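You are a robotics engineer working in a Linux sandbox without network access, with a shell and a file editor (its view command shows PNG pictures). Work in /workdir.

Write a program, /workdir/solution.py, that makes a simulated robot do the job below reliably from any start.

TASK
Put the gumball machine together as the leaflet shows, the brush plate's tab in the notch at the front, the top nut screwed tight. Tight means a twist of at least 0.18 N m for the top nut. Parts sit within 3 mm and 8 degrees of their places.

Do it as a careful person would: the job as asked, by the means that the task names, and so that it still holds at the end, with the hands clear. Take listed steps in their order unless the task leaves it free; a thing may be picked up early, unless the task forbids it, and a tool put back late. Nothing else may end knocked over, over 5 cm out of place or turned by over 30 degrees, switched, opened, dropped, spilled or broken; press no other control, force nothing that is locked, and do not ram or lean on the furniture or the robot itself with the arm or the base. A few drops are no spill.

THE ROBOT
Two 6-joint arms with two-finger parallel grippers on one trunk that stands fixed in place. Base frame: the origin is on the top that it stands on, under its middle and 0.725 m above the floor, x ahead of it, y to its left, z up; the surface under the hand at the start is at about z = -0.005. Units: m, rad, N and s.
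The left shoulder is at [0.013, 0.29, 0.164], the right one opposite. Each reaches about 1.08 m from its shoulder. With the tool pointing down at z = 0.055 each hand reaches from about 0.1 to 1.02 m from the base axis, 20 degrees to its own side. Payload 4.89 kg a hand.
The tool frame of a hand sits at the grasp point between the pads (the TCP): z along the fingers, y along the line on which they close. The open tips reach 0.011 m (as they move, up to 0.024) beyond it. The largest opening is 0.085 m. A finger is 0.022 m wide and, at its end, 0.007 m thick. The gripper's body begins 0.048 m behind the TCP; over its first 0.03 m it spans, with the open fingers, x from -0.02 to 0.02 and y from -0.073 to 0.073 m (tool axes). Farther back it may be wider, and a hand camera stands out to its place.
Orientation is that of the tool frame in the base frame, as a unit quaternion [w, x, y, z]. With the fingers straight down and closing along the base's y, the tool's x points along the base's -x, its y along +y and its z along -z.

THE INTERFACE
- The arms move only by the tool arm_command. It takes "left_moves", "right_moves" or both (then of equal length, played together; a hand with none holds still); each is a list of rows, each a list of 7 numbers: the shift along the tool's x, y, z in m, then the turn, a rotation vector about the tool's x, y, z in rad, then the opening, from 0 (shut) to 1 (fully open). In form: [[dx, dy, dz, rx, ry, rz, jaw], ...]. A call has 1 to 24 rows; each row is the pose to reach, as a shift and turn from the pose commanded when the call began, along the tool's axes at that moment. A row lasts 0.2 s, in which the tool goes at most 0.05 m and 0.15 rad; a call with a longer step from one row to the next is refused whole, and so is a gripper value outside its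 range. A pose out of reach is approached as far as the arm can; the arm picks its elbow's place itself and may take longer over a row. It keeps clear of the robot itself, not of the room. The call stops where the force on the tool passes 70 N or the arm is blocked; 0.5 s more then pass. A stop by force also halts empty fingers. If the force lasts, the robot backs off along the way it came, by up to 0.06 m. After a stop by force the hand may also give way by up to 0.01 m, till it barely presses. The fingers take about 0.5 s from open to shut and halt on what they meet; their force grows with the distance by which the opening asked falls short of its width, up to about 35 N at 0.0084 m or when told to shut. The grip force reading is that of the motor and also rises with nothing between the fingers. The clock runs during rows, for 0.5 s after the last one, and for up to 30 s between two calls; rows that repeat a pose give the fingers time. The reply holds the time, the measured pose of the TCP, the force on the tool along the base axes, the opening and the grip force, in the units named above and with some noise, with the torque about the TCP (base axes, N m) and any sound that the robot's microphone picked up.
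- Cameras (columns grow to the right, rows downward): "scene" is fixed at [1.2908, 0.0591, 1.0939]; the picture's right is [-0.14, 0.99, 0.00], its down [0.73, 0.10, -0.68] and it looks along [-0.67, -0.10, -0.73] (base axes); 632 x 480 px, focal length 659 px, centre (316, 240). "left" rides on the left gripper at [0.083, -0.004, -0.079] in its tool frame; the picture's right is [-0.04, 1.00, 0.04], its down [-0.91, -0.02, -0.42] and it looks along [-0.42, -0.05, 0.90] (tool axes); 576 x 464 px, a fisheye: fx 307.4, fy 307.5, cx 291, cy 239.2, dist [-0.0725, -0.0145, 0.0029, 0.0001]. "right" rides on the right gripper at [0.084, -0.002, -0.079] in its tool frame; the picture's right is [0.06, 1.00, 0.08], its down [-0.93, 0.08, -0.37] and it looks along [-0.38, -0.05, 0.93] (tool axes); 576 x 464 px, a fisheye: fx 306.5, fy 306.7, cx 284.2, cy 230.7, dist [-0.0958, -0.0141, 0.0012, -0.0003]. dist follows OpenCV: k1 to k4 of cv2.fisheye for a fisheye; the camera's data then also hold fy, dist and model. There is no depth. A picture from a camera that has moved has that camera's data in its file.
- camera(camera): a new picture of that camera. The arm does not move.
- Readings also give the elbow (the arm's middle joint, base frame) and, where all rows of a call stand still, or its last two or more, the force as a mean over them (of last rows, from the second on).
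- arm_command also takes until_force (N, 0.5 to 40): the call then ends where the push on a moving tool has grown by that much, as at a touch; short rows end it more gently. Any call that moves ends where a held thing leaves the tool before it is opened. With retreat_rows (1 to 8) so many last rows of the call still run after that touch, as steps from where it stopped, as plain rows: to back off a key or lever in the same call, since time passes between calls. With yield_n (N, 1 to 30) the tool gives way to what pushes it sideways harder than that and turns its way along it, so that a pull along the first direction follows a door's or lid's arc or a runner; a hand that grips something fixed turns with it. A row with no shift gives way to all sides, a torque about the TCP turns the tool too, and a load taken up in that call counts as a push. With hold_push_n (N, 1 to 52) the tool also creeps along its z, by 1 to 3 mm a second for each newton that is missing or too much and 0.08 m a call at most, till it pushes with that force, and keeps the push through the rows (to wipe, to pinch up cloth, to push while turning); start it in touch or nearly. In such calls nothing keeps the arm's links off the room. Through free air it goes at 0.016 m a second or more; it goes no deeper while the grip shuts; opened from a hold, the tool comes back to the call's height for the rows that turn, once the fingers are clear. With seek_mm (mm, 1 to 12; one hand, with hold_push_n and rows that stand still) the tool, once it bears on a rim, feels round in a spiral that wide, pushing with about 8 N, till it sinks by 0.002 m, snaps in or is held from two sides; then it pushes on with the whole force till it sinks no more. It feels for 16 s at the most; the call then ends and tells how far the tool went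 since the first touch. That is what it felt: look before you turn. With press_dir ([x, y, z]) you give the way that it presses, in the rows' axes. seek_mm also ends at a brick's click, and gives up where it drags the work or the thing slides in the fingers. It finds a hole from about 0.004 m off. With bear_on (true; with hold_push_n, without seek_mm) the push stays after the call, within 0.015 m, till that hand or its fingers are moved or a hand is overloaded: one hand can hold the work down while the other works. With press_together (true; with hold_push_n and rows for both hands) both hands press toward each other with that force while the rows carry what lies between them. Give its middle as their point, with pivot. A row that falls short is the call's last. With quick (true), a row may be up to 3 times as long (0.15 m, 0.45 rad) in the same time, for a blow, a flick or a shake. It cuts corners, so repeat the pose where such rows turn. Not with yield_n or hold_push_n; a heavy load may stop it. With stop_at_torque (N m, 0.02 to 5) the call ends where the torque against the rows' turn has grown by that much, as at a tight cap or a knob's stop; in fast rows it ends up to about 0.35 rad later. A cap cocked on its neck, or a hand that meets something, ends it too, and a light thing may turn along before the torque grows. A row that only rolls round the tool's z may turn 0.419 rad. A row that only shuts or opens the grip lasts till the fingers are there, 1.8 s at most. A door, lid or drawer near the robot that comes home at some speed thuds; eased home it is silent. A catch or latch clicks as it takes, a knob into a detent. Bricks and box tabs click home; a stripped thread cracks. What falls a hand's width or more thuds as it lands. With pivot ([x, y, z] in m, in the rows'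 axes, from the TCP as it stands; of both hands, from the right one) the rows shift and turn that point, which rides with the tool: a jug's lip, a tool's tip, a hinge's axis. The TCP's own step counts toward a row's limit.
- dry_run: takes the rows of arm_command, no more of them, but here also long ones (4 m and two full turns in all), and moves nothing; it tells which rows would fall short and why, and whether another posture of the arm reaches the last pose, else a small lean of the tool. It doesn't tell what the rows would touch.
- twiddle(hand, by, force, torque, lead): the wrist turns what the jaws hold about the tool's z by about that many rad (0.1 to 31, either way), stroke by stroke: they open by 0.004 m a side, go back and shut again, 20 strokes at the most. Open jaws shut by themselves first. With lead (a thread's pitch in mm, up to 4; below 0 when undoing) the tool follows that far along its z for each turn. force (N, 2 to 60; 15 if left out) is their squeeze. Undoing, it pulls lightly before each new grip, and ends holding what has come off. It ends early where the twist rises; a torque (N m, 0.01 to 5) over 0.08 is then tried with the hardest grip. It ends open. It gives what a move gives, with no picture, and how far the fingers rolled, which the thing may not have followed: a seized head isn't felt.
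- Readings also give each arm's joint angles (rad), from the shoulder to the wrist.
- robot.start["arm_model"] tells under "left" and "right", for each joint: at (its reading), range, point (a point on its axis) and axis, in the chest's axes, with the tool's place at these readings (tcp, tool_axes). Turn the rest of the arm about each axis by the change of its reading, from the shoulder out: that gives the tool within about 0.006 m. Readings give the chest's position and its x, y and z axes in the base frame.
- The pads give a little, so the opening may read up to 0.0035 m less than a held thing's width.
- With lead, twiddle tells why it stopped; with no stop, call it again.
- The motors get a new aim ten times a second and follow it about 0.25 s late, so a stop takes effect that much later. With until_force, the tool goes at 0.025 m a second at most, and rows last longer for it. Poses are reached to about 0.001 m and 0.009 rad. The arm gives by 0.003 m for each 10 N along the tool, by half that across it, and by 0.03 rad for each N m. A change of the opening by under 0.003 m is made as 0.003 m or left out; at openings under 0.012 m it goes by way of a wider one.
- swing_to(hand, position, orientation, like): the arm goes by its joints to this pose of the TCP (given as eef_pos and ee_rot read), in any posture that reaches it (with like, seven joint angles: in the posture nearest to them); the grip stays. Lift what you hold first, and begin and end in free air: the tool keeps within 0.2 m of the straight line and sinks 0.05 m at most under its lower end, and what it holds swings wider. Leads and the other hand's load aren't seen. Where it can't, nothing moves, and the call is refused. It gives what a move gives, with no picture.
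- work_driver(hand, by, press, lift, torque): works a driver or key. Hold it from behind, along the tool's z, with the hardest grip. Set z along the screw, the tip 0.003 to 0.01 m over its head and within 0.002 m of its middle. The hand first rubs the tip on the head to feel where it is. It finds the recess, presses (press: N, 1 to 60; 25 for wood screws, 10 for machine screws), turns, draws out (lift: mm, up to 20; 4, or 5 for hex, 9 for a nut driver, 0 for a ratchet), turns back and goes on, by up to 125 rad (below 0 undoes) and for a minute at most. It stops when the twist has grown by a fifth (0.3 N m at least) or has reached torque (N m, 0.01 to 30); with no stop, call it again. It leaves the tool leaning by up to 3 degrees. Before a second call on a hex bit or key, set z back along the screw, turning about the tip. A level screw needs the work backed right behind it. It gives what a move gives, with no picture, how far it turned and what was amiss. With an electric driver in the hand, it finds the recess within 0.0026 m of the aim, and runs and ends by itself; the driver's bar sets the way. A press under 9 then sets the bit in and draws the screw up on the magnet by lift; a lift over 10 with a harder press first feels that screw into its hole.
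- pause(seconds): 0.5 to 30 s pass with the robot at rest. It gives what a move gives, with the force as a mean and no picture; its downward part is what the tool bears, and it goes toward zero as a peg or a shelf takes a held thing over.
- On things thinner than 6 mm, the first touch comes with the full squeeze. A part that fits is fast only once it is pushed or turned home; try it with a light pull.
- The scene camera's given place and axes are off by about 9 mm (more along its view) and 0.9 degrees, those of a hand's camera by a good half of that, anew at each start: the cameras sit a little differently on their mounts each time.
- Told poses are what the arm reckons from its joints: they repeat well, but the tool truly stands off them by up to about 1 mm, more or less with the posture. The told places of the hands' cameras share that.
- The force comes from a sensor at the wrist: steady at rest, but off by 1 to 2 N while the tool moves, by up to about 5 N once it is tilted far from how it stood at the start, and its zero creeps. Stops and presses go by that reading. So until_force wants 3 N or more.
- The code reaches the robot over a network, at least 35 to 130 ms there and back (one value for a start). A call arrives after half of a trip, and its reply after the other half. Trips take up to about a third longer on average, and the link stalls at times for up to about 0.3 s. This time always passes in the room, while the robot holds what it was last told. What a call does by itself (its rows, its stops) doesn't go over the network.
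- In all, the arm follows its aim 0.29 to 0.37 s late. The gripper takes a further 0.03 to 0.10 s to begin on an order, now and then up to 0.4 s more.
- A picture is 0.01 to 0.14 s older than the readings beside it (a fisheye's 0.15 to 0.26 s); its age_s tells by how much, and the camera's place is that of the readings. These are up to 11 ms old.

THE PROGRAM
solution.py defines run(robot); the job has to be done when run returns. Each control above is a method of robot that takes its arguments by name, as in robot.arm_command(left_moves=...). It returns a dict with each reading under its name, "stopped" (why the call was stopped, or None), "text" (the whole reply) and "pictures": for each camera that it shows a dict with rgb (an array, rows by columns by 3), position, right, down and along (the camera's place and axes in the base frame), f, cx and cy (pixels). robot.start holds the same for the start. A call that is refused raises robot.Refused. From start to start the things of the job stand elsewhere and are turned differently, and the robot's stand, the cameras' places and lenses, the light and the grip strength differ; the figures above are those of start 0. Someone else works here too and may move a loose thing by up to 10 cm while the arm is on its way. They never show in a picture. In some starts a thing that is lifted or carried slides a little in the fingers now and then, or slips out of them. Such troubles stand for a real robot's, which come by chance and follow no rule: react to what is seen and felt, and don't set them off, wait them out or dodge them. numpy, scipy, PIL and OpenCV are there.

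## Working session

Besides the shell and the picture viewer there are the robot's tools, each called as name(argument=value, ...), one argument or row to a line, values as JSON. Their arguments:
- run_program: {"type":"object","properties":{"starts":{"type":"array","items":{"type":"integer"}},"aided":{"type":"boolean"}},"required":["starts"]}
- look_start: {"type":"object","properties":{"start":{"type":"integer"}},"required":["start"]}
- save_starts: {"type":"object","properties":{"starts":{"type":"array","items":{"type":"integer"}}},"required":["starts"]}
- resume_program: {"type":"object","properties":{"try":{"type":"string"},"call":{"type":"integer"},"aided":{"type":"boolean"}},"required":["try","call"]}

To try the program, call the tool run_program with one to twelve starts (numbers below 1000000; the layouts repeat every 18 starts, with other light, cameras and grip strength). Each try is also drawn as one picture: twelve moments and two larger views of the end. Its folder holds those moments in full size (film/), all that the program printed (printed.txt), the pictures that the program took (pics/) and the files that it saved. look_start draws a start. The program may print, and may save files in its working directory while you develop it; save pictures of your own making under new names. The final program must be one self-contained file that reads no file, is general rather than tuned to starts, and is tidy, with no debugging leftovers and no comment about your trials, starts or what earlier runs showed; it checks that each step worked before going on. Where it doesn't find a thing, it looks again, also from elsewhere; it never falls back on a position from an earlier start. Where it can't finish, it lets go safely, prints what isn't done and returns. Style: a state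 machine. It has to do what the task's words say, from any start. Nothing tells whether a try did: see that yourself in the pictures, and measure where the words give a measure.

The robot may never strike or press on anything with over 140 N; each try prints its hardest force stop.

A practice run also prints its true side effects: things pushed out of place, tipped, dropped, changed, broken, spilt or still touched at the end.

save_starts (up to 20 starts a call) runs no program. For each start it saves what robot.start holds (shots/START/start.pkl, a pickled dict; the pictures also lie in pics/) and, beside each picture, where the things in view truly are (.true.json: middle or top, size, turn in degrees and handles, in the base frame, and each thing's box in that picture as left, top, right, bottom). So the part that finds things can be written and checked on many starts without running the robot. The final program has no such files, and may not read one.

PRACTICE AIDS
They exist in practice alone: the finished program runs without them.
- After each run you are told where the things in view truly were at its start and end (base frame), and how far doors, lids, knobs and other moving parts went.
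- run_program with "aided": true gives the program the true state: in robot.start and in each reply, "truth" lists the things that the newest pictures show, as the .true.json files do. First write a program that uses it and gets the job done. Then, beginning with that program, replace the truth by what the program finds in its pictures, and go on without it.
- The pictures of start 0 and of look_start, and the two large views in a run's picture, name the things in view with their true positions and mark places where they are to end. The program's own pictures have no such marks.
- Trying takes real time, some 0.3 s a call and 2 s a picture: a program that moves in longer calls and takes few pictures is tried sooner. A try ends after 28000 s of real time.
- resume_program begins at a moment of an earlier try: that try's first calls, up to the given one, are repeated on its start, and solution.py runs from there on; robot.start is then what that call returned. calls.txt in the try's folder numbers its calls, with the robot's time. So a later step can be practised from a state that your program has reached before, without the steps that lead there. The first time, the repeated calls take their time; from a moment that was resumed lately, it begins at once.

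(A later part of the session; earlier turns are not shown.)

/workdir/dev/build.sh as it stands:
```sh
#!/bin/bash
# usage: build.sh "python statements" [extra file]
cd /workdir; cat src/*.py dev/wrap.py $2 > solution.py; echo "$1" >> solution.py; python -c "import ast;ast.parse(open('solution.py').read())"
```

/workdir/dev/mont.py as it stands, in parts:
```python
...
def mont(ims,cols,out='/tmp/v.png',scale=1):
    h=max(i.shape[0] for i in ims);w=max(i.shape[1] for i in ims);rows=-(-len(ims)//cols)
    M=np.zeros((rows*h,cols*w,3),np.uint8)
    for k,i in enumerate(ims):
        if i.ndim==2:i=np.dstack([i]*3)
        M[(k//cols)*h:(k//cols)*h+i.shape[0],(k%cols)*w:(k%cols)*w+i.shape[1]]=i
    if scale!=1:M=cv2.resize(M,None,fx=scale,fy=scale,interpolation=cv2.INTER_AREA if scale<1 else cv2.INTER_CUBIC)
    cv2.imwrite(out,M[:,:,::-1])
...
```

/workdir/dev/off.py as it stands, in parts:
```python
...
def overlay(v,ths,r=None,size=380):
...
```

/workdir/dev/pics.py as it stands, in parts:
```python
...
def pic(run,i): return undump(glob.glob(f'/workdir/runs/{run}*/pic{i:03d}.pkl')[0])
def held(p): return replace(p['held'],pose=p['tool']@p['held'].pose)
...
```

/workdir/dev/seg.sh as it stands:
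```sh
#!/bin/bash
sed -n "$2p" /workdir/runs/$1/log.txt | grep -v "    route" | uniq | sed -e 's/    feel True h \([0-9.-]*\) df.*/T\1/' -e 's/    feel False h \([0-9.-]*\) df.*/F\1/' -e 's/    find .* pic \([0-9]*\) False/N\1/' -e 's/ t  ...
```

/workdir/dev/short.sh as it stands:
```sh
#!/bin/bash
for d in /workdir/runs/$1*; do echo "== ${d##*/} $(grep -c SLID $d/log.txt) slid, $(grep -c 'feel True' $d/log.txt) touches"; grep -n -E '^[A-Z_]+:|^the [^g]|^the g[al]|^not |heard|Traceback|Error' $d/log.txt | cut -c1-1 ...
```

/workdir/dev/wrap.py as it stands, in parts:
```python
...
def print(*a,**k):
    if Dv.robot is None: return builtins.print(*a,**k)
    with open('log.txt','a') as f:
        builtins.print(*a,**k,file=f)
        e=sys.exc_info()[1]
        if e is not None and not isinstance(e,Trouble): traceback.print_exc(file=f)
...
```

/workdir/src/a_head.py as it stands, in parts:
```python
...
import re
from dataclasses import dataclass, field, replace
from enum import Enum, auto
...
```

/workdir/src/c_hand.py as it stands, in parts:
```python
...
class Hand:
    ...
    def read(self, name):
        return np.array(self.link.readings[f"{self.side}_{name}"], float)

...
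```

```bash
cd /workdir && sed -i 's/from dataclasses import dataclass, field, replace/from dataclasses import dataclass, replace/' src/a_head.py && grep -n "field" src/*.py; cat src/*.py > solution.py; python -c "import solution" && rm -rf __pycache__ && cp -r src bak/src_062; df -h /workdir | tail -1
```

```text
/dev/vda        252G   13G   69G  15% /
```

run_program(
  starts=[300,301,302,303,304,305,306,307,308,309,310,313],
)

```text
start 300: the program ran to its end; ended at 1007 s after 363 calls; force stops 0; side effects: none; picture: runs/062_start300/film.png
truly, at the start (base frame, m): candy wheel middle [0.253, 0.481, 0.013], turned 106.0 degrees; brush plate middle [0.22, 0.115, 0.008], turned -93.0 degrees; rod sleeve middle [0.36, 0.407, 0.04], turned 86.0 degrees; gasket middle [0.245, 0.655, 0.003], turned -143.0 degrees; globe middle [0.198, -0.024, 0.057], turned 178.0 degrees; gumball machine lid middle [0.42, 0.256, 0.015], turned 175.0 degrees; top nut middle [0.319, 0.195, 0.011], turned -151.0 degrees; gumball machine base middle [0.274, 0.303, 0.114], turned -79.0 degrees; leaflet middle [0.562, 0.599, 0.141], turned -85.0 degrees; thumb nut middle [0.41, -0.24, 0.012], turned 148.0 degrees
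truly, at the end (base frame, m): candy wheel middle [0.28, 0.303, 0.085], turned 41.0 degrees; brush plate middle [0.265, 0.301, 0.091], turned -80.0 degrees; rod sleeve middle [0.28, 0.303, 0.14], turned 70.0 degrees; gasket middle [0.28, 0.304, 0.075], turned 142.0 degrees; globe middle [0.28, 0.303, 0.137], turned -115.0 degrees; gumball machine lid middle [0.28, 0.304, 0.204], turned -179.0 degrees; top nut middle [0.28, 0.304, 0.231], turned 113.0 degrees
the gumball machine is put together

start 301: the program ran to its end; ended at 864 s after 343 calls; force stops 0; side effects: none; picture: runs/062_start301/film.png
truly, at the start (base frame, m): candy wheel middle [0.84, -0.054, 0.011], turned -133.0 degrees; brush plate middle [0.806, 0.057, 0.006], turned -89.0 degrees; rod sleeve middle [0.821, -0.338, 0.037], turned 127.0 degrees; gasket middle [0.727, -0.433, 0.001], turned 24.0 degrees; globe middle [0.634, 0.244, 0.055], turned 49.0 degrees; gumball machine lid middle [0.613, -0.285, 0.013], turned -1.0 degrees; top nut middle [0.642, 0.066, 0.009], turned 135.0 degrees; leaflet middle [0.403, -0.401, 0.132], turned 92.0 degrees; gumball machine base middle [0.653, -0.078, 0.111], turned 82.0 degrees; thumb nut middle [0.438, 0.446, 0.011], turned 8.0 degrees; scrap tray middle [0.653, 0.456, 0.009], turned 71.0 degrees
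truly, at the end (base frame, m): candy wheel middle [0.648, -0.078, 0.082], turned -157.0 degrees; brush plate middle [0.663, -0.079, 0.088], turned 84.0 degrees; rod sleeve middle [0.647, -0.076, 0.136], turned 145.0 degrees; gasket middle [0.648, -0.077, 0.072], turned 53.0 degrees; globe middle [0.648, -0.076, 0.133], turned 26.0 degrees; gumball machine lid middle [0.647, -0.076, 0.2], turned 21.0 degrees; top nut middle [0.647, -0.077, 0.227], turned -176.0 degrees; leaflet middle [0.403, -0.401, 0.132], turned 92.0 degrees
the gumball machine is put together

start 302: the program ran to its end; ended at 1164 s after 490 calls; force stops 0; side effects: none; picture: runs/062_start302/film.png
truly, at the start (base frame, m): candy wheel middle [0.132, -0.277, 0.008], turned 150.0 degrees; brush plate middle [0.231, -0.104, 0.002], turned 4.0 degrees; rod sleeve middle [0.258, -0.392, 0.037], turned 134.0 degrees; gasket middle [0.413, -0.405, -0.003], turned 110.0 degrees; globe middle [0.175, 0.106, 0.056], turned 54.0 degrees; gumball machine lid middle [0.565, -0.251, 0.01], turned -44.0 degrees; top nut middle [0.149, -0.125, 0.006], turned 37.0 degrees; leaflet middle [0.272, -0.649, 0.132], turned 132.0 degrees; gumball machine base middle [0.321, -0.209, 0.118], turned 130.0 degrees
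truly, at the end (base frame, m): candy wheel middle [0.316, -0.213, 0.085], turned 12.0 degrees; brush plate middle [0.329, -0.202, 0.092], turned 129.0 degrees; rod sleeve middle [0.316, -0.214, 0.145], turned 176.0 degrees; gasket middle [0.317, -0.213, 0.074], turned -18.0 degrees; globe middle [0.316, -0.213, 0.142], turned 2.0 degrees; gumball machine lid middle [0.317, -0.214, 0.215], turned -23.0 degrees; top nut middle [0.316, -0.213, 0.245], turned -158.0 degrees
CARRY: the candy wheel slipped out of the fingers
AIM: the gasket slipped out of the fingers
the top nut is not where it was
CARRY: the top nut slipped out of the fingers
the top nut is not where it was
the top nut is not where it was
the gumball machine is put together

start 303: the program ran to its end; ended at 1091 s after 459 calls; force stops 0; side effects: none; picture: runs/062_start303/film.png
truly, at the start (base frame, m): candy wheel middle [0.435, 0.321, 0.011], turned -13.0 degrees; brush plate middle [0.187, 0.288, 0.005], turned -14.0 degrees; rod sleeve middle [0.295, 0.557, 0.04], turned 67.0 degrees; gasket middle [0.397, 0.773, 0.0], turned -30.0 degrees; globe middle [0.282, 0.103, 0.059], turned -64.0 degrees; gumball machine lid middle [0.451, 0.548, 0.013], turned 163.0 degrees; top nut middle [0.424, 0.236, 0.009], turned 136.0 degrees; thumb nut middle [0.417, -0.15, 0.009], turned -151.0 degrees; thumb nut middle [0.398, -0.195, 0.009], turned -155.0 degrees; scrap tray middle [0.279, -0.144, 0.008], turned -100.0 degrees; thumb nut middle [0.398, -0.267, 0.009], turned 141.0 degrees
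truly, at the end (base frame, m): candy wheel middle [0.313, 0.413, 0.089], turned 128.0 degrees; brush plate middle [0.297, 0.42, 0.096], turned -115.0 degrees; rod sleeve middle [0.312, 0.413, 0.149], turned 35.0 degrees; gasket middle [0.311, 0.413, 0.078], turned -51.0 degrees; globe middle [0.312, 0.413, 0.146], turned -5.0 degrees; gumball machine lid middle [0.313, 0.412, 0.219], turned 150.0 degrees; top nut middle [0.313, 0.413, 0.249], turned -17.0 degrees; gumball machine base middle [0.306, 0.416, 0.121], turned -115.0 degrees; scrap tray middle [0.279, -0.144, 0.008], turned -100.0 degrees
AIM: the top nut does not show in the fingers
the gumball machine is put together

start 304: the program ran to its end; ended at 840 s after 374 calls; force stops 0; side effects: none; picture: runs/062_start304/film.png
truly, at the start (base frame, m): candy wheel middle [0.376, -0.098, 0.009], turned -7.0 degrees; brush plate middle [0.398, 0.164, 0.004], turned 96.0 degrees; rod sleeve middle [0.367, -0.206, 0.035], turned 161.0 degrees; gasket middle [0.037, -0.227, 0.0], turned -45.0 degrees; globe middle [0.446, 0.365, 0.052], turned 10.0 degrees; gumball machine lid middle [0.136, -0.067, 0.011], turned -130.0 degrees; top nut middle [0.294, 0.284, 0.008], turned -19.0 degrees; scrap tray middle [0.608, 0.502, 0.009], turned 51.0 degrees; thumb nut middle [0.492, 0.564, 0.009], turned -38.0 degrees; thumb nut middle [0.533, 0.607, 0.009], turned -83.0 degrees; thumb nut middle [0.571, 0.662, 0.009], turned -35.0 degrees
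truly, at the end (base frame, m): candy wheel middle [0.272, 0.067, 0.079], turned 24.0 degrees; brush plate middle [0.278, 0.054, 0.085], turned 23.0 degrees; rod sleeve middle [0.273, 0.068, 0.132], turned -162.0 degrees; gasket middle [0.273, 0.069, 0.069], turned -60.0 degrees; globe middle [0.272, 0.067, 0.129], turned 2.0 degrees; gumball machine lid middle [0.272, 0.068, 0.194], turned -114.0 degrees; top nut middle [0.273, 0.068, 0.221], turned -48.0 degrees; gumball machine base middle [0.275, 0.063, 0.108], turned 24.0 degrees
the globe is not where it was
the gumball machine is put together

start 305: the program ran to its end; ended at 864 s after 355 calls; force stops 0; side effects: none; picture: runs/062_start305/film.png
truly, at the start (base frame, m): candy wheel middle [0.595, -0.124, 0.01], turned 39.0 degrees; brush plate middle [0.726, -0.482, 0.005], turned 22.0 degrees; rod sleeve middle [0.789, -0.344, 0.037], turned -48.0 degrees; gasket middle [0.581, -0.643, 0.0], turned 141.0 degrees; globe middle [0.738, 0.021, 0.055], turned 100.0 degrees; gumball machine lid middle [0.563, -0.411, 0.012], turned -4.0 degrees; top nut middle [0.47, -0.192, 0.008], turned 87.0 degrees; leaflet middle [0.3, -0.435, 0.121], turned 93.0 degrees; gumball machine base middle [0.616, -0.273, 0.112], turned 140.0 degrees; thumb nut middle [0.509, 0.271, 0.01], turned -10.0 degrees
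truly, at the end (base frame, m): candy wheel middle [0.612, -0.278, 0.082], turned 20.0 degrees; brush plate middle [0.622, -0.265, 0.088], turned 141.0 degrees; rod sleeve middle [0.612, -0.278, 0.138], turned -41.0 degrees; gasket middle [0.612, -0.278, 0.072], turned 178.0 degrees; globe middle [0.613, -0.278, 0.134], turned 78.0 degrees; gumball machine lid middle [0.612, -0.278, 0.201], turned 18.0 degrees; top nut middle [0.612, -0.278, 0.229], turned 100.0 degrees; leaflet middle [0.3, -0.435, 0.121], turned 93.0 degrees; gumball machine base middle [0.616, -0.273, 0.112], turned 140.0 degrees
the gumball machine is put together

start 306: the program ran to its end; ended at 882 s after 373 calls; force stops 0; side effects: none; picture: runs/062_start306/film.png
truly, at the start (base frame, m): candy wheel middle [0.52, -0.192, 0.009], turned 179.0 degrees; brush plate middle [0.373, 0.004, 0.003], turned 74.0 degrees; rod sleeve middle [0.24, -0.238, 0.036], turned -81.0 degrees; gasket middle [0.639, -0.306, -0.001], turned -49.0 degrees; globe middle [0.166, 0.175, 0.053], turned -151.0 degrees; gumball machine lid middle [0.489, -0.347, 0.011], turned -23.0 degrees; top nut middle [0.21, -0.124, 0.007], turned 105.0 degrees; leaflet middle [0.356, -0.508, 0.123], turned 146.0 degrees; gumball machine base middle [0.324, -0.137, 0.111], turned -175.0 degrees
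truly, at the end (base frame, m): candy wheel middle [0.326, -0.144, 0.081], turned -176.0 degrees; brush plate middle [0.324, -0.127, 0.087], turned -174.0 degrees; rod sleeve middle [0.326, -0.143, 0.136], turned -72.0 degrees; gasket middle [0.326, -0.143, 0.071], turned -20.0 degrees; globe middle [0.325, -0.142, 0.133], turned 162.0 degrees; gumball machine lid middle [0.325, -0.143, 0.201], turned 7.0 degrees; top nut middle [0.325, -0.143, 0.228], turned -83.0 degrees
the gumball machine is put together

start 307: the program ran to its end; ended at 879 s after 339 calls; force stops 0; side effects: none; picture: runs/062_start307/film.png
truly, at the start (base frame, m): candy wheel middle [0.226, -0.279, 0.009], turned 146.0 degrees; brush plate middle [0.273, -0.051, 0.004], turned 157.0 degrees; rod sleeve middle [0.496, -0.221, 0.037], turned 144.0 degrees; gasket middle [0.762, -0.349, -0.001], turned 98.0 degrees; globe middle [0.175, 0.133, 0.056], turned 65.0 degrees; gumball machine lid middle [0.462, -0.427, 0.011], turned 150.0 degrees; top nut middle [0.147, -0.052, 0.007], turned 162.0 degrees; gumball machine base middle [0.345, -0.166, 0.116], turned 121.0 degrees; leaflet middle [0.338, -0.6, 0.118], turned 130.0 degrees
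truly, at the end (base frame, m): candy wheel middle [0.339, -0.169, 0.085], turned 0.0 degrees; brush plate middle [0.353, -0.161, 0.091], turned 122.0 degrees; rod sleeve middle [0.339, -0.168, 0.143], turned 158.0 degrees; gasket middle [0.34, -0.169, 0.074], turned 112.0 degrees; globe middle [0.339, -0.168, 0.139], turned 21.0 degrees; gumball machine lid middle [0.339, -0.169, 0.21], turned -165.0 degrees; top nut middle [0.339, -0.169, 0.239], turned -101.0 degrees; gumball machine base middle [0.345, -0.166, 0.116], turned 121.0 degrees
the gumball machine is put together

start 308: the program ran to its end; ended at 793 s after 354 calls; force stops 0; side effects: none; picture: runs/062_start308/film.png
truly, at the start (base frame, m): candy wheel middle [0.556, -0.26, 0.014], turned 133.0 degrees; brush plate middle [0.311, -0.02, 0.008], turned -138.0 degrees; rod sleeve middle [0.516, -0.037, 0.043], turned -104.0 degrees; gasket middle [0.782, -0.4, 0.003], turned 8.0 degrees; globe middle [0.165, 0.069, 0.062], turned -151.0 degrees; gumball machine lid middle [0.503, -0.401, 0.016], turned 33.0 degrees; top nut middle [0.267, -0.283, 0.012], turned -42.0 degrees; leaflet middle [0.361, -0.572, 0.131], turned 146.0 degrees; gumball machine base middle [0.381, -0.187, 0.124], turned 163.0 degrees
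truly, at the end (base frame, m): candy wheel middle [0.379, -0.194, 0.092], turned 163.0 degrees; brush plate middle [0.385, -0.178, 0.098], turned 162.0 degrees; rod sleeve middle [0.38, -0.194, 0.152], turned -119.0 degrees; gasket middle [0.38, -0.193, 0.081], turned 23.0 degrees; globe middle [0.379, -0.193, 0.148], turned 166.0 degrees; gumball machine lid middle [0.379, -0.193, 0.221], turned 64.0 degrees; top nut middle [0.379, -0.193, 0.251], turned 69.0 degrees; gumball machine base middle [0.381, -0.187, 0.124], turned 163.0 degrees; thumb nut middle [-0.214, 0.14, 0.013], turned 55.0 degrees; scrap tray middle [-0.028, 0.179, 0.011], turned 139.0 degrees; thumb nut middle [-0.166, 0.089, 0.013], turned 58.0 degrees
the gumball machine is put together

start 309: the program ran to its end; ended at 938 s after 373 calls; force stops 0; side effects: none; picture: runs/062_start309/film.png
truly, at the start (base frame, m): candy wheel middle [0.448, -0.024, 0.009], turned 105.0 degrees; brush plate middle [0.268, -0.093, 0.004], turned 116.0 degrees; rod sleeve middle [0.361, -0.319, 0.036], turned 82.0 degrees; gasket middle [0.667, -0.366, -0.001], turned -10.0 degrees; globe middle [0.151, 0.087, 0.054], turned 31.0 degrees; gumball machine lid middle [0.563, -0.269, 0.011], turned 130.0 degrees; top nut middle [0.141, -0.203, 0.007], turned -49.0 degrees; leaflet middle [0.329, -0.608, 0.121], turned 141.0 degrees; gumball machine base middle [0.366, -0.188, 0.112], turned 162.0 degrees
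truly, at the end (base frame, m): candy wheel middle [0.365, -0.195, 0.082], turned 42.0 degrees; brush plate middle [0.37, -0.18, 0.088], turned 162.0 degrees; rod sleeve middle [0.364, -0.194, 0.138], turned 111.0 degrees; gasket middle [0.364, -0.194, 0.072], turned 14.0 degrees; globe middle [0.364, -0.194, 0.135], turned -23.0 degrees; gumball machine lid middle [0.364, -0.194, 0.203], turned 158.0 degrees; top nut middle [0.364, -0.194, 0.232], turned -106.0 degrees
CARRY: the lid slipped out of the fingers
the gumball machine is put together

start 310: the program ran to its end; ended at 1101 s after 501 calls; force stops 0; side effects: none; picture: runs/062_start310/film.png
truly, at the start (base frame, m): candy wheel middle [0.716, -0.394, 0.008], turned -66.0 degrees; brush plate middle [0.785, -0.167, 0.003], turned -48.0 degrees; rod sleeve middle [0.495, -0.259, 0.036], turned -133.0 degrees; gasket middle [0.699, -0.649, -0.002], turned 154.0 degrees; globe middle [0.542, 0.045, 0.054], turned -3.0 degrees; gumball machine lid middle [0.555, -0.48, 0.01], turned -31.0 degrees; top nut middle [0.689, -0.059, 0.006], turned 88.0 degrees; gumball machine base middle [0.63, -0.251, 0.113], turned 41.0 degrees; thumb nut middle [0.503, 0.286, 0.007], turned -40.0 degrees; thumb nut middle [0.529, 0.345, 0.007], turned -26.0 degrees; scrap tray middle [0.707, 0.275, 0.007], turned 116.0 degrees; thumb nut middle [0.513, 0.419, 0.007], turned -40.0 degrees
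truly, at the end (base frame, m): candy wheel middle [0.625, -0.247, 0.083], turned -78.0 degrees; brush plate middle [0.636, -0.259, 0.089], turned 43.0 degrees; rod sleeve middle [0.625, -0.247, 0.14], turned -163.0 degrees; gasket middle [0.626, -0.247, 0.072], turned -174.0 degrees; globe middle [0.625, -0.246, 0.136], turned -33.0 degrees; gumball machine lid middle [0.625, -0.247, 0.206], turned 31.0 degrees; top nut middle [0.625, -0.246, 0.235], turned -25.0 degrees; leaflet middle [0.271, -0.487, 0.124], turned 79.0 degrees; thumb nut middle [0.503, 0.286, 0.007], turned -40.0 degrees; gumball machine base middle [0.629, -0.251, 0.113], turned 41.0 degrees
LOWER: the candy wheel does not go down to its seat
the gasket is not where it was
the gumball machine is put together

start 313: the program ran to its end; ended at 1562 s after 556 calls; force stops 0; side effects: none; picture: runs/062_start313/film.png
truly, at the start (base frame, m): candy wheel middle [0.471, 0.114, 0.008], turned -160.0 degrees; rod sleeve middle [0.38, -0.009, 0.034], turned -150.0 degrees; gasket middle [-0.02, -0.168, -0.002], turned -37.0 degrees; globe middle [0.569, 0.221, 0.051], turned -57.0 degrees; gumball machine lid middle [0.207, 0.298, 0.01], turned 108.0 degrees; top nut middle [0.388, 0.221, 0.006], turned -72.0 degrees; scrap tray middle [0.639, 0.536, 0.007], turned 38.0 degrees; thumb nut middle [0.528, 0.587, 0.008], turned -75.0 degrees; thumb nut middle [0.573, 0.626, 0.008], turned -80.0 degrees; thumb nut middle [0.631, 0.674, 0.008], turned -95.0 degrees
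truly, at the end (base frame, m): candy wheel middle [0.269, 0.092, 0.078], turned -138.0 degrees; brush plate middle [0.285, 0.095, 0.084], turned 101.0 degrees; rod sleeve middle [0.27, 0.092, 0.132], turned -134.0 degrees; gasket middle [0.269, 0.093, 0.068], turned -45.0 degrees; globe middle [0.269, 0.093, 0.128], turned -48.0 degrees; gumball machine lid middle [0.269, 0.092, 0.194], turned 88.0 degrees; top nut middle [0.269, 0.092, 0.221], turned 83.0 degrees; gumball machine base middle [0.275, 0.094, 0.107], turned 101.0 degrees
LOWER: the brush plate met nothing at its seat
LOWER: the brush plate met nothing at its seat
GRASP: the brush plate slipped out of the fingers
the globe is not where it was
CARRY: the top nut slipped out of the fingers
STAND_UP: the top nut slipped out of the fingers
the gumball machine is put together
```

View /workdir/runs/062_start313/film.png

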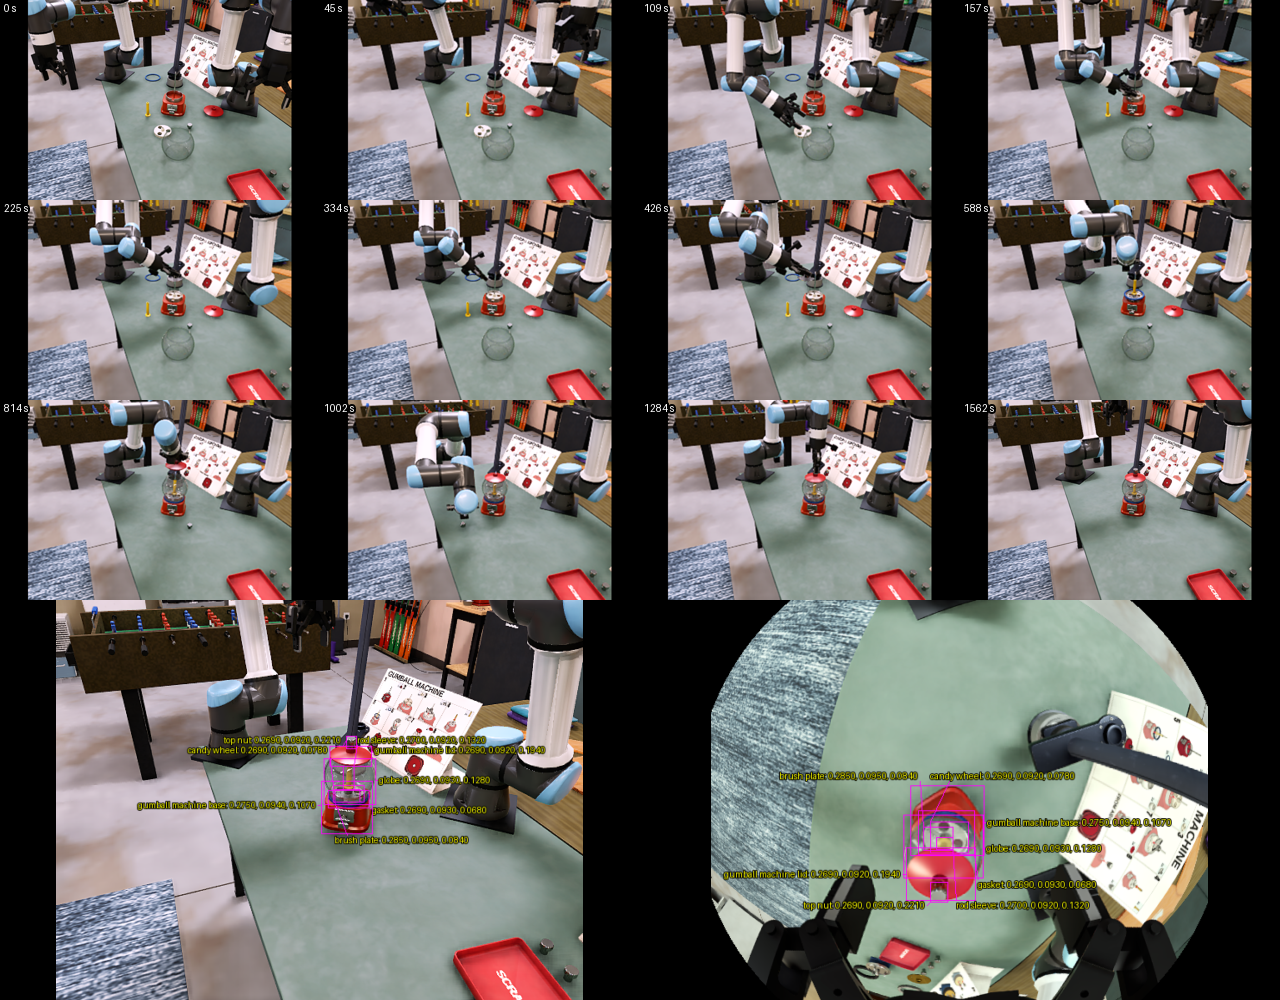

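```bash
cd /workdir && cp solution.py bak/solution_062.py; cat dev/t_leaf.py | head -30; tail -22 runs/062_start313/calls.txt
```

```text
exec(open('/workdir/dev/pics.py').read())
R=[os.path.basename(os.path.dirname(f)) for f in sorted(glob.glob('/workdir/runs/0[34]*/pic011.pkl')) if os.path.exists(os.path.dirname(f)+'/state0.pkl')]
R=[r for r in R if r>'036']
k=int(sys.argv[1])
for run in R[k::2]:
    try:
        T={}
        for i in range(14):
            for t in pic(run,i)['readings'].get('truth',[]):
                if t['name']=='leaflet': T[tuple(np.round(t['centre'][:2],2))]=t
        if os.path.exists(f'/workdir/runs/{run}/overview.pkl'): V=undump(f'/workdir/runs/{run}/overview.pkl')[:12]
        else: V=job_after_survey(run).bench.overview[:10]
    except Exception as e: print(run,'skip',repr(e));continue
    for lens in {id(v.lens):v.lens for v in V}.values(): calibrate_colour([v for v in V if v.lens is lens])
    t0=time.time();L=find_leaflets(V,FEET);o=[]
    for t in T.values():
        c=np.array(t['centre']);e=[(c-l.placed([(0,0,0)])[0])@upright((0,0,0),l.facing)[:3,:2] for l in L]
        if not e: o.append('MISSED');continue
        a=int(np.argmin(length(np.array(e))));o.append('%s %d dw %.0f'%((e[a]*1e3).round(),wrap(L[a].facing-(t['yaw']-90)*DEG)/DEG,L[a].width*1e3-max(t['size'][:2])*1e3)+(' BAD' if length(e[a])>.03 else ''))
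    print(run,int(run.split('start')[1])%18,len(L),'%.0fs'%(time.time()-t0),o,["%.2f"%replace(l,width=l.width+.007).merit(V,.01) for l in L],[(round(float(l.x),2),round(float(l.y),2)) for l in L[2:]],flush=True)
535 1167.0 s twiddle
536 1167.9 s arm_command
537 1226.0 s twiddle
538 1226.9 s arm_command
539 1284.3 s twiddle
540 1285.2 s arm_command
541 1354.4 s twiddle
542 1355.3 s arm_command
543 1423.9 s twiddle
544 1424.9 s arm_command
545 1483.9 s twiddle
546 1484.8 s arm_command
547 1550.2 s twiddle
548 1551.3 s arm_command
549 1552.8 s arm_command
550 1553.0 s camera
551 1554.7 s arm_command
552 1554.8 s camera
553 1557.2 s arm_command
554 1557.3 s camera
555 1559.3 s arm_command
556 1561.7 s arm_command
```

```bash
cd /workdir && for d in runs/062*; do echo $d $(awk '$4=="twiddle"{printf "%d ", $2-t}{t=$2}' $d/calls.txt); done; dev/build.sh ""
```

```text
runs/062_start300 60 59 38 61 45 11
runs/062_start301 60 59 59 28
runs/062_start302 60 59 26 40
runs/062_start303 61 60 78 12
runs/062_start304 59 66 27
runs/062_start305 61 61 26 12
runs/062_start306 61 60 25 13
runs/062_start307 60 61 26 28
runs/062_start308 59 50 33 11
runs/062_start309 61 62 61 52
runs/062_start310 61 62 14 11
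runs/062_start313 59 58 57 69 68 59 65
```

run_program(
  starts=[313,302,303,310],
  aided=true,
)

```text
start 313: the program ran to its end; ended at 1163 s after 438 calls; force stops 0; side effects: none; picture: runs/063_start313/film.png
truly, at the start (base frame, m): candy wheel middle [0.471, 0.114, 0.008], turned -160.0 degrees; rod sleeve middle [0.38, -0.009, 0.034], turned -150.0 degrees; gasket middle [-0.02, -0.168, -0.002], turned -37.0 degrees; globe middle [0.569, 0.221, 0.051], turned -57.0 degrees; gumball machine lid middle [0.207, 0.298, 0.01], turned 108.0 degrees; top nut middle [0.388, 0.221, 0.006], turned -72.0 degrees; scrap tray middle [0.639, 0.536, 0.007], turned 38.0 degrees; thumb nut middle [0.528, 0.587, 0.008], turned -75.0 degrees; thumb nut middle [0.573, 0.626, 0.008], turned -80.0 degrees; thumb nut middle [0.631, 0.674, 0.008], turned -95.0 degrees
truly, at the end (base frame, m): candy wheel middle [0.269, 0.092, 0.078], turned -138.0 degrees; brush plate middle [0.284, 0.095, 0.084], turned 101.0 degrees; rod sleeve middle [0.269, 0.092, 0.132], turned -134.0 degrees; gasket middle [0.269, 0.093, 0.068], turned -124.0 degrees; globe middle [0.269, 0.093, 0.128], turned -52.0 degrees; gumball machine lid middle [0.269, 0.092, 0.194], turned 90.0 degrees; top nut middle [0.269, 0.092, 0.221], turned 174.0 degrees; gumball machine base middle [0.275, 0.094, 0.107], turned 102.0 degrees; thumb nut middle [0.528, 0.587, 0.008], turned -75.0 degrees

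start 302: the program ran to its end; ended at 1097 s after 450 calls; force stops 0; side effects: none; picture: runs/063_start302/film.png
truly, at the start (base frame, m): candy wheel middle [0.132, -0.277, 0.008], turned 150.0 degrees; brush plate middle [0.231, -0.104, 0.002], turned 4.0 degrees; rod sleeve middle [0.258, -0.392, 0.037], turned 134.0 degrees; gasket middle [0.413, -0.405, -0.003], turned 110.0 degrees; globe middle [0.175, 0.106, 0.056], turned 54.0 degrees; gumball machine lid middle [0.565, -0.251, 0.01], turned -44.0 degrees; top nut middle [0.149, -0.125, 0.006], turned 37.0 degrees; leaflet middle [0.272, -0.649, 0.132], turned 132.0 degrees; gumball machine base middle [0.321, -0.209, 0.118], turned 130.0 degrees
truly, at the end (base frame, m): candy wheel middle [0.316, -0.213, 0.085], turned 12.0 degrees; brush plate middle [0.328, -0.202, 0.092], turned 129.0 degrees; rod sleeve middle [0.316, -0.214, 0.145], turned -99.0 degrees; gasket middle [0.316, -0.214, 0.074], turned 141.0 degrees; globe middle [0.316, -0.213, 0.142], turned 2.0 degrees; gumball machine lid middle [0.316, -0.213, 0.215], turned -52.0 degrees; top nut middle [0.316, -0.213, 0.245], turned -155.0 degrees

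start 303: the program ran to its end; ended at 1023 s after 427 calls; force stops 0; side effects: none; picture: runs/063_start303/film.png
truly, at the start (base frame, m): candy wheel middle [0.435, 0.321, 0.011], turned -13.0 degrees; brush plate middle [0.187, 0.288, 0.005], turned -14.0 degrees; rod sleeve middle [0.295, 0.557, 0.04], turned 67.0 degrees; gasket middle [0.397, 0.773, 0.0], turned -30.0 degrees; globe middle [0.282, 0.103, 0.059], turned -64.0 degrees; gumball machine lid middle [0.451, 0.548, 0.013], turned 163.0 degrees; top nut middle [0.424, 0.236, 0.009], turned 136.0 degrees; thumb nut middle [0.417, -0.15, 0.009], turned -151.0 degrees; thumb nut middle [0.398, -0.195, 0.009], turned -155.0 degrees; scrap tray middle [0.279, -0.144, 0.008], turned -100.0 degrees; thumb nut middle [0.398, -0.267, 0.009], turned 141.0 degrees
truly, at the end (base frame, m): candy wheel middle [0.313, 0.412, 0.089], turned 128.0 degrees; brush plate middle [0.298, 0.42, 0.096], turned -117.0 degrees; rod sleeve middle [0.313, 0.414, 0.149], turned 34.0 degrees; gasket middle [0.312, 0.413, 0.078], turned -51.0 degrees; globe middle [0.312, 0.412, 0.146], turned -4.0 degrees; gumball machine lid middle [0.313, 0.412, 0.219], turned 150.0 degrees; top nut middle [0.313, 0.413, 0.249], turned 77.0 degrees; gumball machine base middle [0.307, 0.416, 0.121], turned -115.0 degrees; scrap tray middle [0.279, -0.144, 0.008], turned -100.0 degrees

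start 310: the program ran to its end; ended at 963 s after 401 calls; force stops 0; side effects: none; picture: runs/063_start310/film.png
truly, at the start (base frame, m): candy wheel middle [0.716, -0.394, 0.008], turned -66.0 degrees; brush plate middle [0.785, -0.167, 0.003], turned -48.0 degrees; rod sleeve middle [0.495, -0.259, 0.036], turned -133.0 degrees; gasket middle [0.699, -0.649, -0.002], turned 154.0 degrees; globe middle [0.542, 0.045, 0.054], turned -3.0 degrees; gumball machine lid middle [0.555, -0.48, 0.01], turned -31.0 degrees; top nut middle [0.689, -0.059, 0.006], turned 88.0 degrees; gumball machine base middle [0.63, -0.251, 0.113], turned 41.0 degrees; thumb nut middle [0.503, 0.286, 0.007], turned -40.0 degrees; thumb nut middle [0.529, 0.345, 0.007], turned -26.0 degrees; scrap tray middle [0.707, 0.275, 0.007], turned 116.0 degrees; thumb nut middle [0.513, 0.419, 0.007], turned -40.0 degrees
truly, at the end (base frame, m): candy wheel middle [0.627, -0.247, 0.083], turned -79.0 degrees; brush plate middle [0.638, -0.259, 0.089], turned 41.0 degrees; rod sleeve middle [0.626, -0.247, 0.14], turned -163.0 degrees; gasket middle [0.627, -0.247, 0.072], turned -175.0 degrees; globe middle [0.626, -0.246, 0.136], turned -34.0 degrees; gumball machine lid middle [0.626, -0.247, 0.206], turned 30.0 degrees; top nut middle [0.626, -0.247, 0.235], turned -22.0 degrees; leaflet middle [0.271, -0.487, 0.124], turned 79.0 degrees; gumball machine base middle [0.63, -0.252, 0.113], turned 41.0 degrees
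```

```bash
cd /workdir && dev/short.sh 063; grep twiddle runs/063*/log.txt | cut -c1-260
```

```text
== 063_start302 1 slid, 14 touches
65:CARRY: the rod sleeve slipped out of the fingers
188:GRASP: the lid slipped out of the fingers
== 063_start303 0 slid, 21 touches
172:the top nut is not where it was
199:AIM: the top nut does not show in the fingers
== 063_start310 0 slid, 25 touches
== 063_start313 6 slid, 21 touches
10:GRASP: the candy wheel slipped out of the fingers
109:    ! 204 heard: thud
111:AIM: the gasket slipped out of the fingers
runs/063_start302/log.txt:    twiddle 0.28 14.992 None
runs/063_start302/log.txt:    twiddle 0.28 14.992 None
runs/063_start302/log.txt:    twiddle 0.28 2.583 the twist at the wrist rose to the torque asked for
runs/063_start302/log.txt:    twiddle 0.28 4.224 the twist at the wrist rose to the torque asked for
runs/063_start303/log.txt:    twiddle 0.28 14.992 None
runs/063_start303/log.txt:    twiddle 0.28 14.992 None
runs/063_start303/log.txt:    twiddle 0.28 6.999 the twist at the wrist rose to the torque asked for
runs/063_start303/log.txt:    twiddle 0.28 0.0 the twist at the wrist rose to the torque asked for
runs/063_start310/log.txt:    twiddle 0.28 14.992 None
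runs/063_start310/log.txt:    twiddle 0.28 14.992 None
runs/063_start310/log.txt:    twiddle 0.28 0.314 the twist at the wrist rose to the torque asked for
runs/063_start310/log.txt:    twiddle 0.28 0.0 the twist at the wrist rose to the torque asked for
runs/063_start313/log.txt:    twiddle 0.28 14.992 None
runs/063_start313/log.txt:    twiddle 0.28 14.992 None
runs/063_start313/log.txt:    twiddle 0.28 13.509 it turns too hard, or the strokes slip, at about 0.24 N m
runs/063_start313/log.txt:    twiddle 0.28 14.992 None
runs/063_start313/log.txt:    twiddle 0.25 1.763 it turns too hard, or the strokes slip, at about 0.23 N m
runs/063_start313/log.txt:    twiddle 0.22 2.985 the twist at the wrist rose to the torque asked for
```

```bash
cd /workdir && cat > /tmp/t.py <<'EOF'
import glob,re,numpy as np
rows={}
for f in sorted(glob.glob('runs/0[3-6]*/replies.txt')):
    s=open(f).read();st=int(f.split('start')[1].split('/')[0])
    g=[float(b) for a,b in re.findall(r'_width: ([0-9.]+)\n\w+_grasp_force: ([0-9.]+)',s) if 0.019<float(a)<0.03 and float(b)>10]
    if len(g)<5: continue
    try: L=open(f.replace('replies','log')).read()
    except: L=''
    tw=re.findall(r'twiddle ([0-9.]+) ([0-9.]+) (.*)',L)
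    o=' '.join('%s/%.0f/%s'%(a[1:],float(b),'-' if c=='None' else 'T' if 'asked' in c else (re.findall(r'about ([0-9.]+)',c) or [c])[0]) for a,b,c in tw)
    if o or st not in rows: rows[st]=(np.median(g),st%18,f.split('/')[1],o)
for r in sorted(rows.values())[:40]: print(*r)
print(len(rows),np.percentile([r[0] for r in rows.values()],[0,5,25,50,75,95,100]))
EOF
python /tmp/t.py; grep -A32 -E '^--- [0-9]+ twiddle' runs/063_start313/replies.txt | grep -E -v "joint|elbow|chest|rot" | sed -n 50,75p | cut -c1-220
```

```text
20.8 0 042_start126 
20.8 15 044_start159 .28/15/- .28/15/- .28/7/T .28/0/T
20.9 4 030_start4 
20.9 11 048_start227 
21.6 10 035_start10 
21.8 2 048_start218 
21.8 12 044_start156 .28/15/- .28/15/- .28/7/0.23 .28/13/- .25/3/T .22/2/T
22.7 2 037_start38 
22.8 0 045_start180 .28/15/- .28/15/- .28/2/0.23 .28/14/- .25/3/T .22/3/T
22.8 10 044_start154 .28/15/- .28/15/- .28/7/T .28/0/T
22.8 15 063_start303 .28/15/- .28/15/- .28/7/T .28/0/T
22.9 8 041_start80 
22.9 14 063_start302 .28/15/- .28/15/- .28/3/T .28/4/T
22.95 5 048_start221 
23.8 1 045_start181 .28/15/- .28/15/- .28/3/T .28/3/T
24.8 7 063_start313 .28/15/- .28/15/- .28/14/0.24 .28/15/- .25/2/0.23 .22/3/T
24.8 16 041_start88 
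25.8 2 045_start164 .28/15/- .28/15/- .28/4/T .28/0/T
25.8 10 041_start82 
25.9 4 045_start166 .28/15/- .28/15/- .28/0/T .28/0/T
26.6 9 043_start135 
26.8 16 044_start160 .28/15/- .28/14/0.26 .28/2/0.26
26.9 0 048_start216 
27.75 8 035_start8 
27.8 5 045_start185 .28/15/- .28/15/- .28/1/T .28/3/T
27.8 13 041_start85 
28.7 2 045_start182 .28/15/- .28/15/- .28/3/T .28/0/T
28.8 7 043_start133 
28.8 12 041_start84 
29.0 6 048_start222 
29.6 13 048_start229 
29.8 3 047_start201 
29.8 4 063_start310 .28/15/- .28/15/- .28/0/T .28/0/T
29.9 15 041_start87 
30.6 4 048_start220 
30.7 4 041_start58 
30.8 0 037_start36 
32.8 0 045_start162 .28/15/- .28/15/- .28/3/T .28/0/T
32.8 3 037_start39 
32.8 14 044_start158 .28/15/- .28/15/- .28/3/T .28/0/T
69 [20.8  21.18 25.8  30.6  36.75 42.7  44.8 ]
time: 1025.7
left_eef_pos: [0.4806, 0.4482, 0.4184]
left_force: [-0.6, 0.1, 0.1]
left_mean force: [-0.3, -0.09, -0.02]
left_moment: [-0.04, -0.1, 0.0]
left_width: 0.0208
left_grasp_force: 0.1
right_eef_pos: [0.2688, 0.0923, 0.2397]
right_force: [1.7, 0.0, 0.1]
right_mean force: [1.68, -0.11, 0.19]
right_moment: [0.0, 0.23, 0.02]
right_width: 0.0352
right_grasp_force: 0.1
fingers rolled: 13.509
strokes: 7
stopped: it turns too hard, or the strokes slip, at about 0.24 N m
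--- 424 arm_command {}
time: 1026.7
left_eef_pos: [0.4806, 0.4482, 0.4184]
left_force: [-0.3, 0.0, -0.1]
left_moment: [-0.02, -0.05, 0.0]
left_width: 0.0208
left_grasp_force: 0.0
--
--- 425 twiddle {'hand': 'right', 'by': 15, 'torque': 0.28, 'lead': 1.0}
time: 1096.5
```

```bash
cd /workdir && dev/seg.sh 063_start303 168,235; ls runs/062_start313/pics | head -5; awk '{print $1,$2,$4}' runs/062_start313/calls.txt | awk '$3=="camera"{n++; printf "%d:%s@%s ", n,$1,$2}' | cut -c1-1100
```

```text
    grip right (15, -8) 0 yaws 52 405 room 41 [0.449  0.1569]
[call 315] 6 APPROACH
    fit top nut pic 90 agree 0.96 seen 1.00 shift [ 0.5 -0.1  0. ] yaw 0.0 true-est [ 0. -0. -1.] tall -0
    fit top nut pic 91 agree 0.06 seen 1.00 shift [-6.3 -3.   0. ] yaw 0.0 true-est [-16.  75.  -1.] tall -0
the top nut is not where it was
    find top nut pic 91 ('1.00', 0.0, array([0.4016, 0.3083, 0.01  ]), array([0., 0., 1.]), 'true-est [-1. -0. -1.] tall -0')
    find top nut pic 93 ('0.81', 0.0, array([0.402 , 0.3072, 0.01  ]), array([0., 0., 1.]), 'true-est [-1.  1. -1.] tall -0')
[call 325] 6 CHOOSE
    grip left (48, 0) 0 yaws 315 668 room 35 [0.5009 0.1921]
[call 325] 6 APPROACH
    fit top nut pic 94 agree 1.00 seen 1.00 shift [-1.2  0.5  0. ] yaw 0.0 true-est [ 0.  0. -1.] tall -0
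    fit top nut pic 95 agree 0.96 seen 1.00 shift [ 0.6 -0.3  0. ] yaw 0.0 true-est [-0.  1. -1.] tall -0
[call 330] 6 GRASP
    fit top nut pic 96 agree 0.85 seen 0.77 shift [-0.4  0.3  0. ] yaw 0.0 true-est [-0.  0. -1.] tall -0
    hold pic 97 agree 0.76 free 0.91 slide [0.1 0.2 0.1] turn [0. 0. 0.] true-est [ 0. -0. -1.] tall -0
[call 338] 6 SET_DOWN
    hold pic 98 agree 0.82 free 0.90 slide [-0.1 -0.  -0.1] turn [ 0.  0. -0.] true-est [-0.  0. -2.] tall +1
T-0.2 
[call 345] 6 CHOOSE
    grip left (0, -11) 0 yaws 345 390 room 25 
[call 345] 6 APPROACH
    fit top nut pic 99 agree 0.88 seen 1.00 shift [-1.7 -0.9  0. ] yaw 0.0 true-est [ 1.  1. -1.] tall -0
    fit top nut pic 100 agree 0.57 seen 1.00 shift [0.8 0.9 0. ] yaw 0.0 true-est [ 0. -0. -1.] tall -0
[call 349] 6 GRASP
    fit top nut pic 101 agree 0.77 seen 0.73 shift [-0.6 -0.2  0. ] yaw 0.0 true-est [ 1. -0. -1.] tall -0
    hold pic 102 agree 0.79 free 0.90 slide [-0.3 -0.3 -0. ] turn [ 0.  0. -0.] true-est [ 1. -0. -1.] tall -0
[call 357] 6 CARRY
[call 359] 6 AIM
    hold pic 103 agree 0.79 free 0.37 slide [0. 0. 0.] turn [0. 0. 0.] true-est [ 0.  0. -1.] tall -0
AIM: the top nut does not show in the fingers
[call 360] 6 RECOVER
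[call 360] 6 SET_DOWN
    hold pic 104 agree 0.70 free 0.80 slide [ 0.1 -0.   0. ] turn [0. 0. 0.] true-est [ 1. -0. -1.] tall -0
T-0.2 
[call 368] 6 SEEK
    fit base pic 106 agree 0.34 seen 1.92 shift [-1.4  0.2  0. ] yaw 0.9 true-est [ 2. -0. -2.] tall -0 yaw -1
N106 
    find top nut pic 107 ('1.00', 0.0, array([0.5006, 0.1921, 0.01  ]), array([0., 0., 1.]), 'true-est [ 1. -0. -1.] tall -0')
    find top nut pic 109 ('0.75', 0.0, array([0.5012, 0.1921, 0.01  ]), array([0., 0., 1.]), 'true-est [ 1. -0. -1.] tall -0')
[call 378] 6 CHOOSE
    grip left (0, -11) 0 yaws 45 90 room 26 
[call 378] 6 APPROACH
    fit top nut pic 110 agree 0.96 seen 1.00 shift [ 0.4 -0.5  0. ] yaw 0.0 true-est [ 0.  0. -1.] tall -0
    fit top nut pic 111 agree 0.83 seen 1.00 shift [-0.9 -0.1  0. ] yaw 0.0 true-est [ 1.  0. -1.] tall -0
[call 384] 6 GRASP
    fit top nut pic 112 agree 0.81 seen 0.81 shift [-0.1  0.   0. ] yaw 0.0 true-est [ 0.  1. -1.] tall -0
    hold pic 113 agree 0.86 free 0.95 slide [-0.2 -0.  -0. ] turn [0. 0. 0.] true-est [ 1.  1. -1.] tall +1
[call 392] 6 CARRY
[call 394] 6 AIM
    hold pic 114 agree 0.76 free 0.83 slide [0.2 0.1 0. ] turn [-0.  0. -0.] true-est [-0.  1. -1.] tall -0
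    fit lid pic 116 agree 0.79 seen 2.00 shift [ 1.3 -1.  -0.9] yaw 0.0 true-est [-1. -0. -0.] tall -0
    hold pic 117 agree 0.62 free 0.70 slide [ 0.2 -0.2  0. ] turn [ 0. -0.  0.] true-est [-0.  2. -1.] tall -0
[call 401] 6 LOWER
    hold pic 118 agree 0.67 free 0.81 slide [-0.2  0.1  0. ] turn [-0.  0. -0.] true-est [ 0.  2. -1.] tall -0
T223.4 
[call 405] 6 SCREW
T222.5 
[call 410] 6 TIGHTEN
    twiddle 0.28 14.992 None
    twiddle 0.28 6.999 the twist at the wrist rose to the torque asked for
    twiddle 0.28 0.0 the twist at the wrist rose to the torque asked for
[call 419] 6 INSPECT

000_left.json
000_left.png
000_right.json
000_right.png
000_scene.json
1:4@10.8 2:6@14.7 3:8@18.5 4:10@22.4 5:12@26.3 6:15@37.5 7:17@41.4 8:19@45.2 9:21@49.1 10:23@53.0 11:26@79.2 12:29@86.7 13:32@93.9 14:35@107.1 15:37@109.2 16:42@116.1 17:45@118.7 18:48@127.1 19:50@130.7 20:52@133.6 21:54@135.9 22:56@138.0 23:66@163.3 24:68@165.4 25:70@168.0 26:74@181.7 27:79@189.0 28:82@191.6 29:87@208.3 30:89@211.7 31:91@214.8 32:93@217.2 33:95@219.2 34:102@245.0 35:104@248.3 36:106@251.4 37:108@253.8 38:110@256.1 39:122@299.1 40:130@314.9 41:134@326.2 42:136@334.3 43:138@339.1 44:141@348.4 45:146@355.8 46:154@366.9 47:156@371.7 48:158@380.9 49:161@389.5 50:164@398.1 51:166@400.2 52:171@407.2 53:174@409.8 54:178@422.8 55:180@426.2 56:182@429.2 57:184@431.5 58:186@433.7 59:208@472.9 60:210@474.8 61:212@477.3 62:214@481.7 63:216@483.8 64:221@490.7 65:224@493.3 66:227@500.9 67:229@503.9 68:231@507.0 69:233@509.3 70:235@511.2 71:244@532.4 72:246@534.4 73:248@536.8 74:250@541.8 75:252@543.9 76:257@550.7 77:260@553.3 78:263@562.7 79:265@565.5 80:267@568.6 81:269@570.9 82:272@578.9 83:313@685.3 84:315@687.2 85:317@689.6 86:320@700.2 87:322@702.3 88:324@707.8 89:327@717.0 9
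```

```bash
cd /workdir && ls runs/062_start313/pics | grep png | sed -n 28,50p | tr '\n' ' '; cat > /tmp/t.py <<'EOF'
exec(open('/workdir/dev/pics.py').read())
F=sorted(glob.glob('/workdir/runs/062_start313/pics/*.png'))[3:]
out=[cv2.resize(cv2.imread(F[i-1])[184:464,130:450,::-1],None,fx=1.2,fy=1.2) for i in (32,33,34,37,38,39,40,43,44,45)]
for i in (102,103):
    p=pic('063_start303',i);out.append(cv2.resize(overlay(p['view'],held(p),70),(384,336)))
mont(out,4,scale=1)
EOF
rm -f /tmp/v.png; python /tmp/t.py
```

```text
089_right.png 094_right.png 100_right.png 103_right.png 109_right.png 112_right.png 114_right.png 116_right.png 118_right.png 127_right.png 129_right.png 131_right.png 133_right.png 135_right.png 150_right.png 159_right.png 163_right.png 166_right.png 168_right.png 171_right.png 177_right.png 185_right.png 187_right.png 
```

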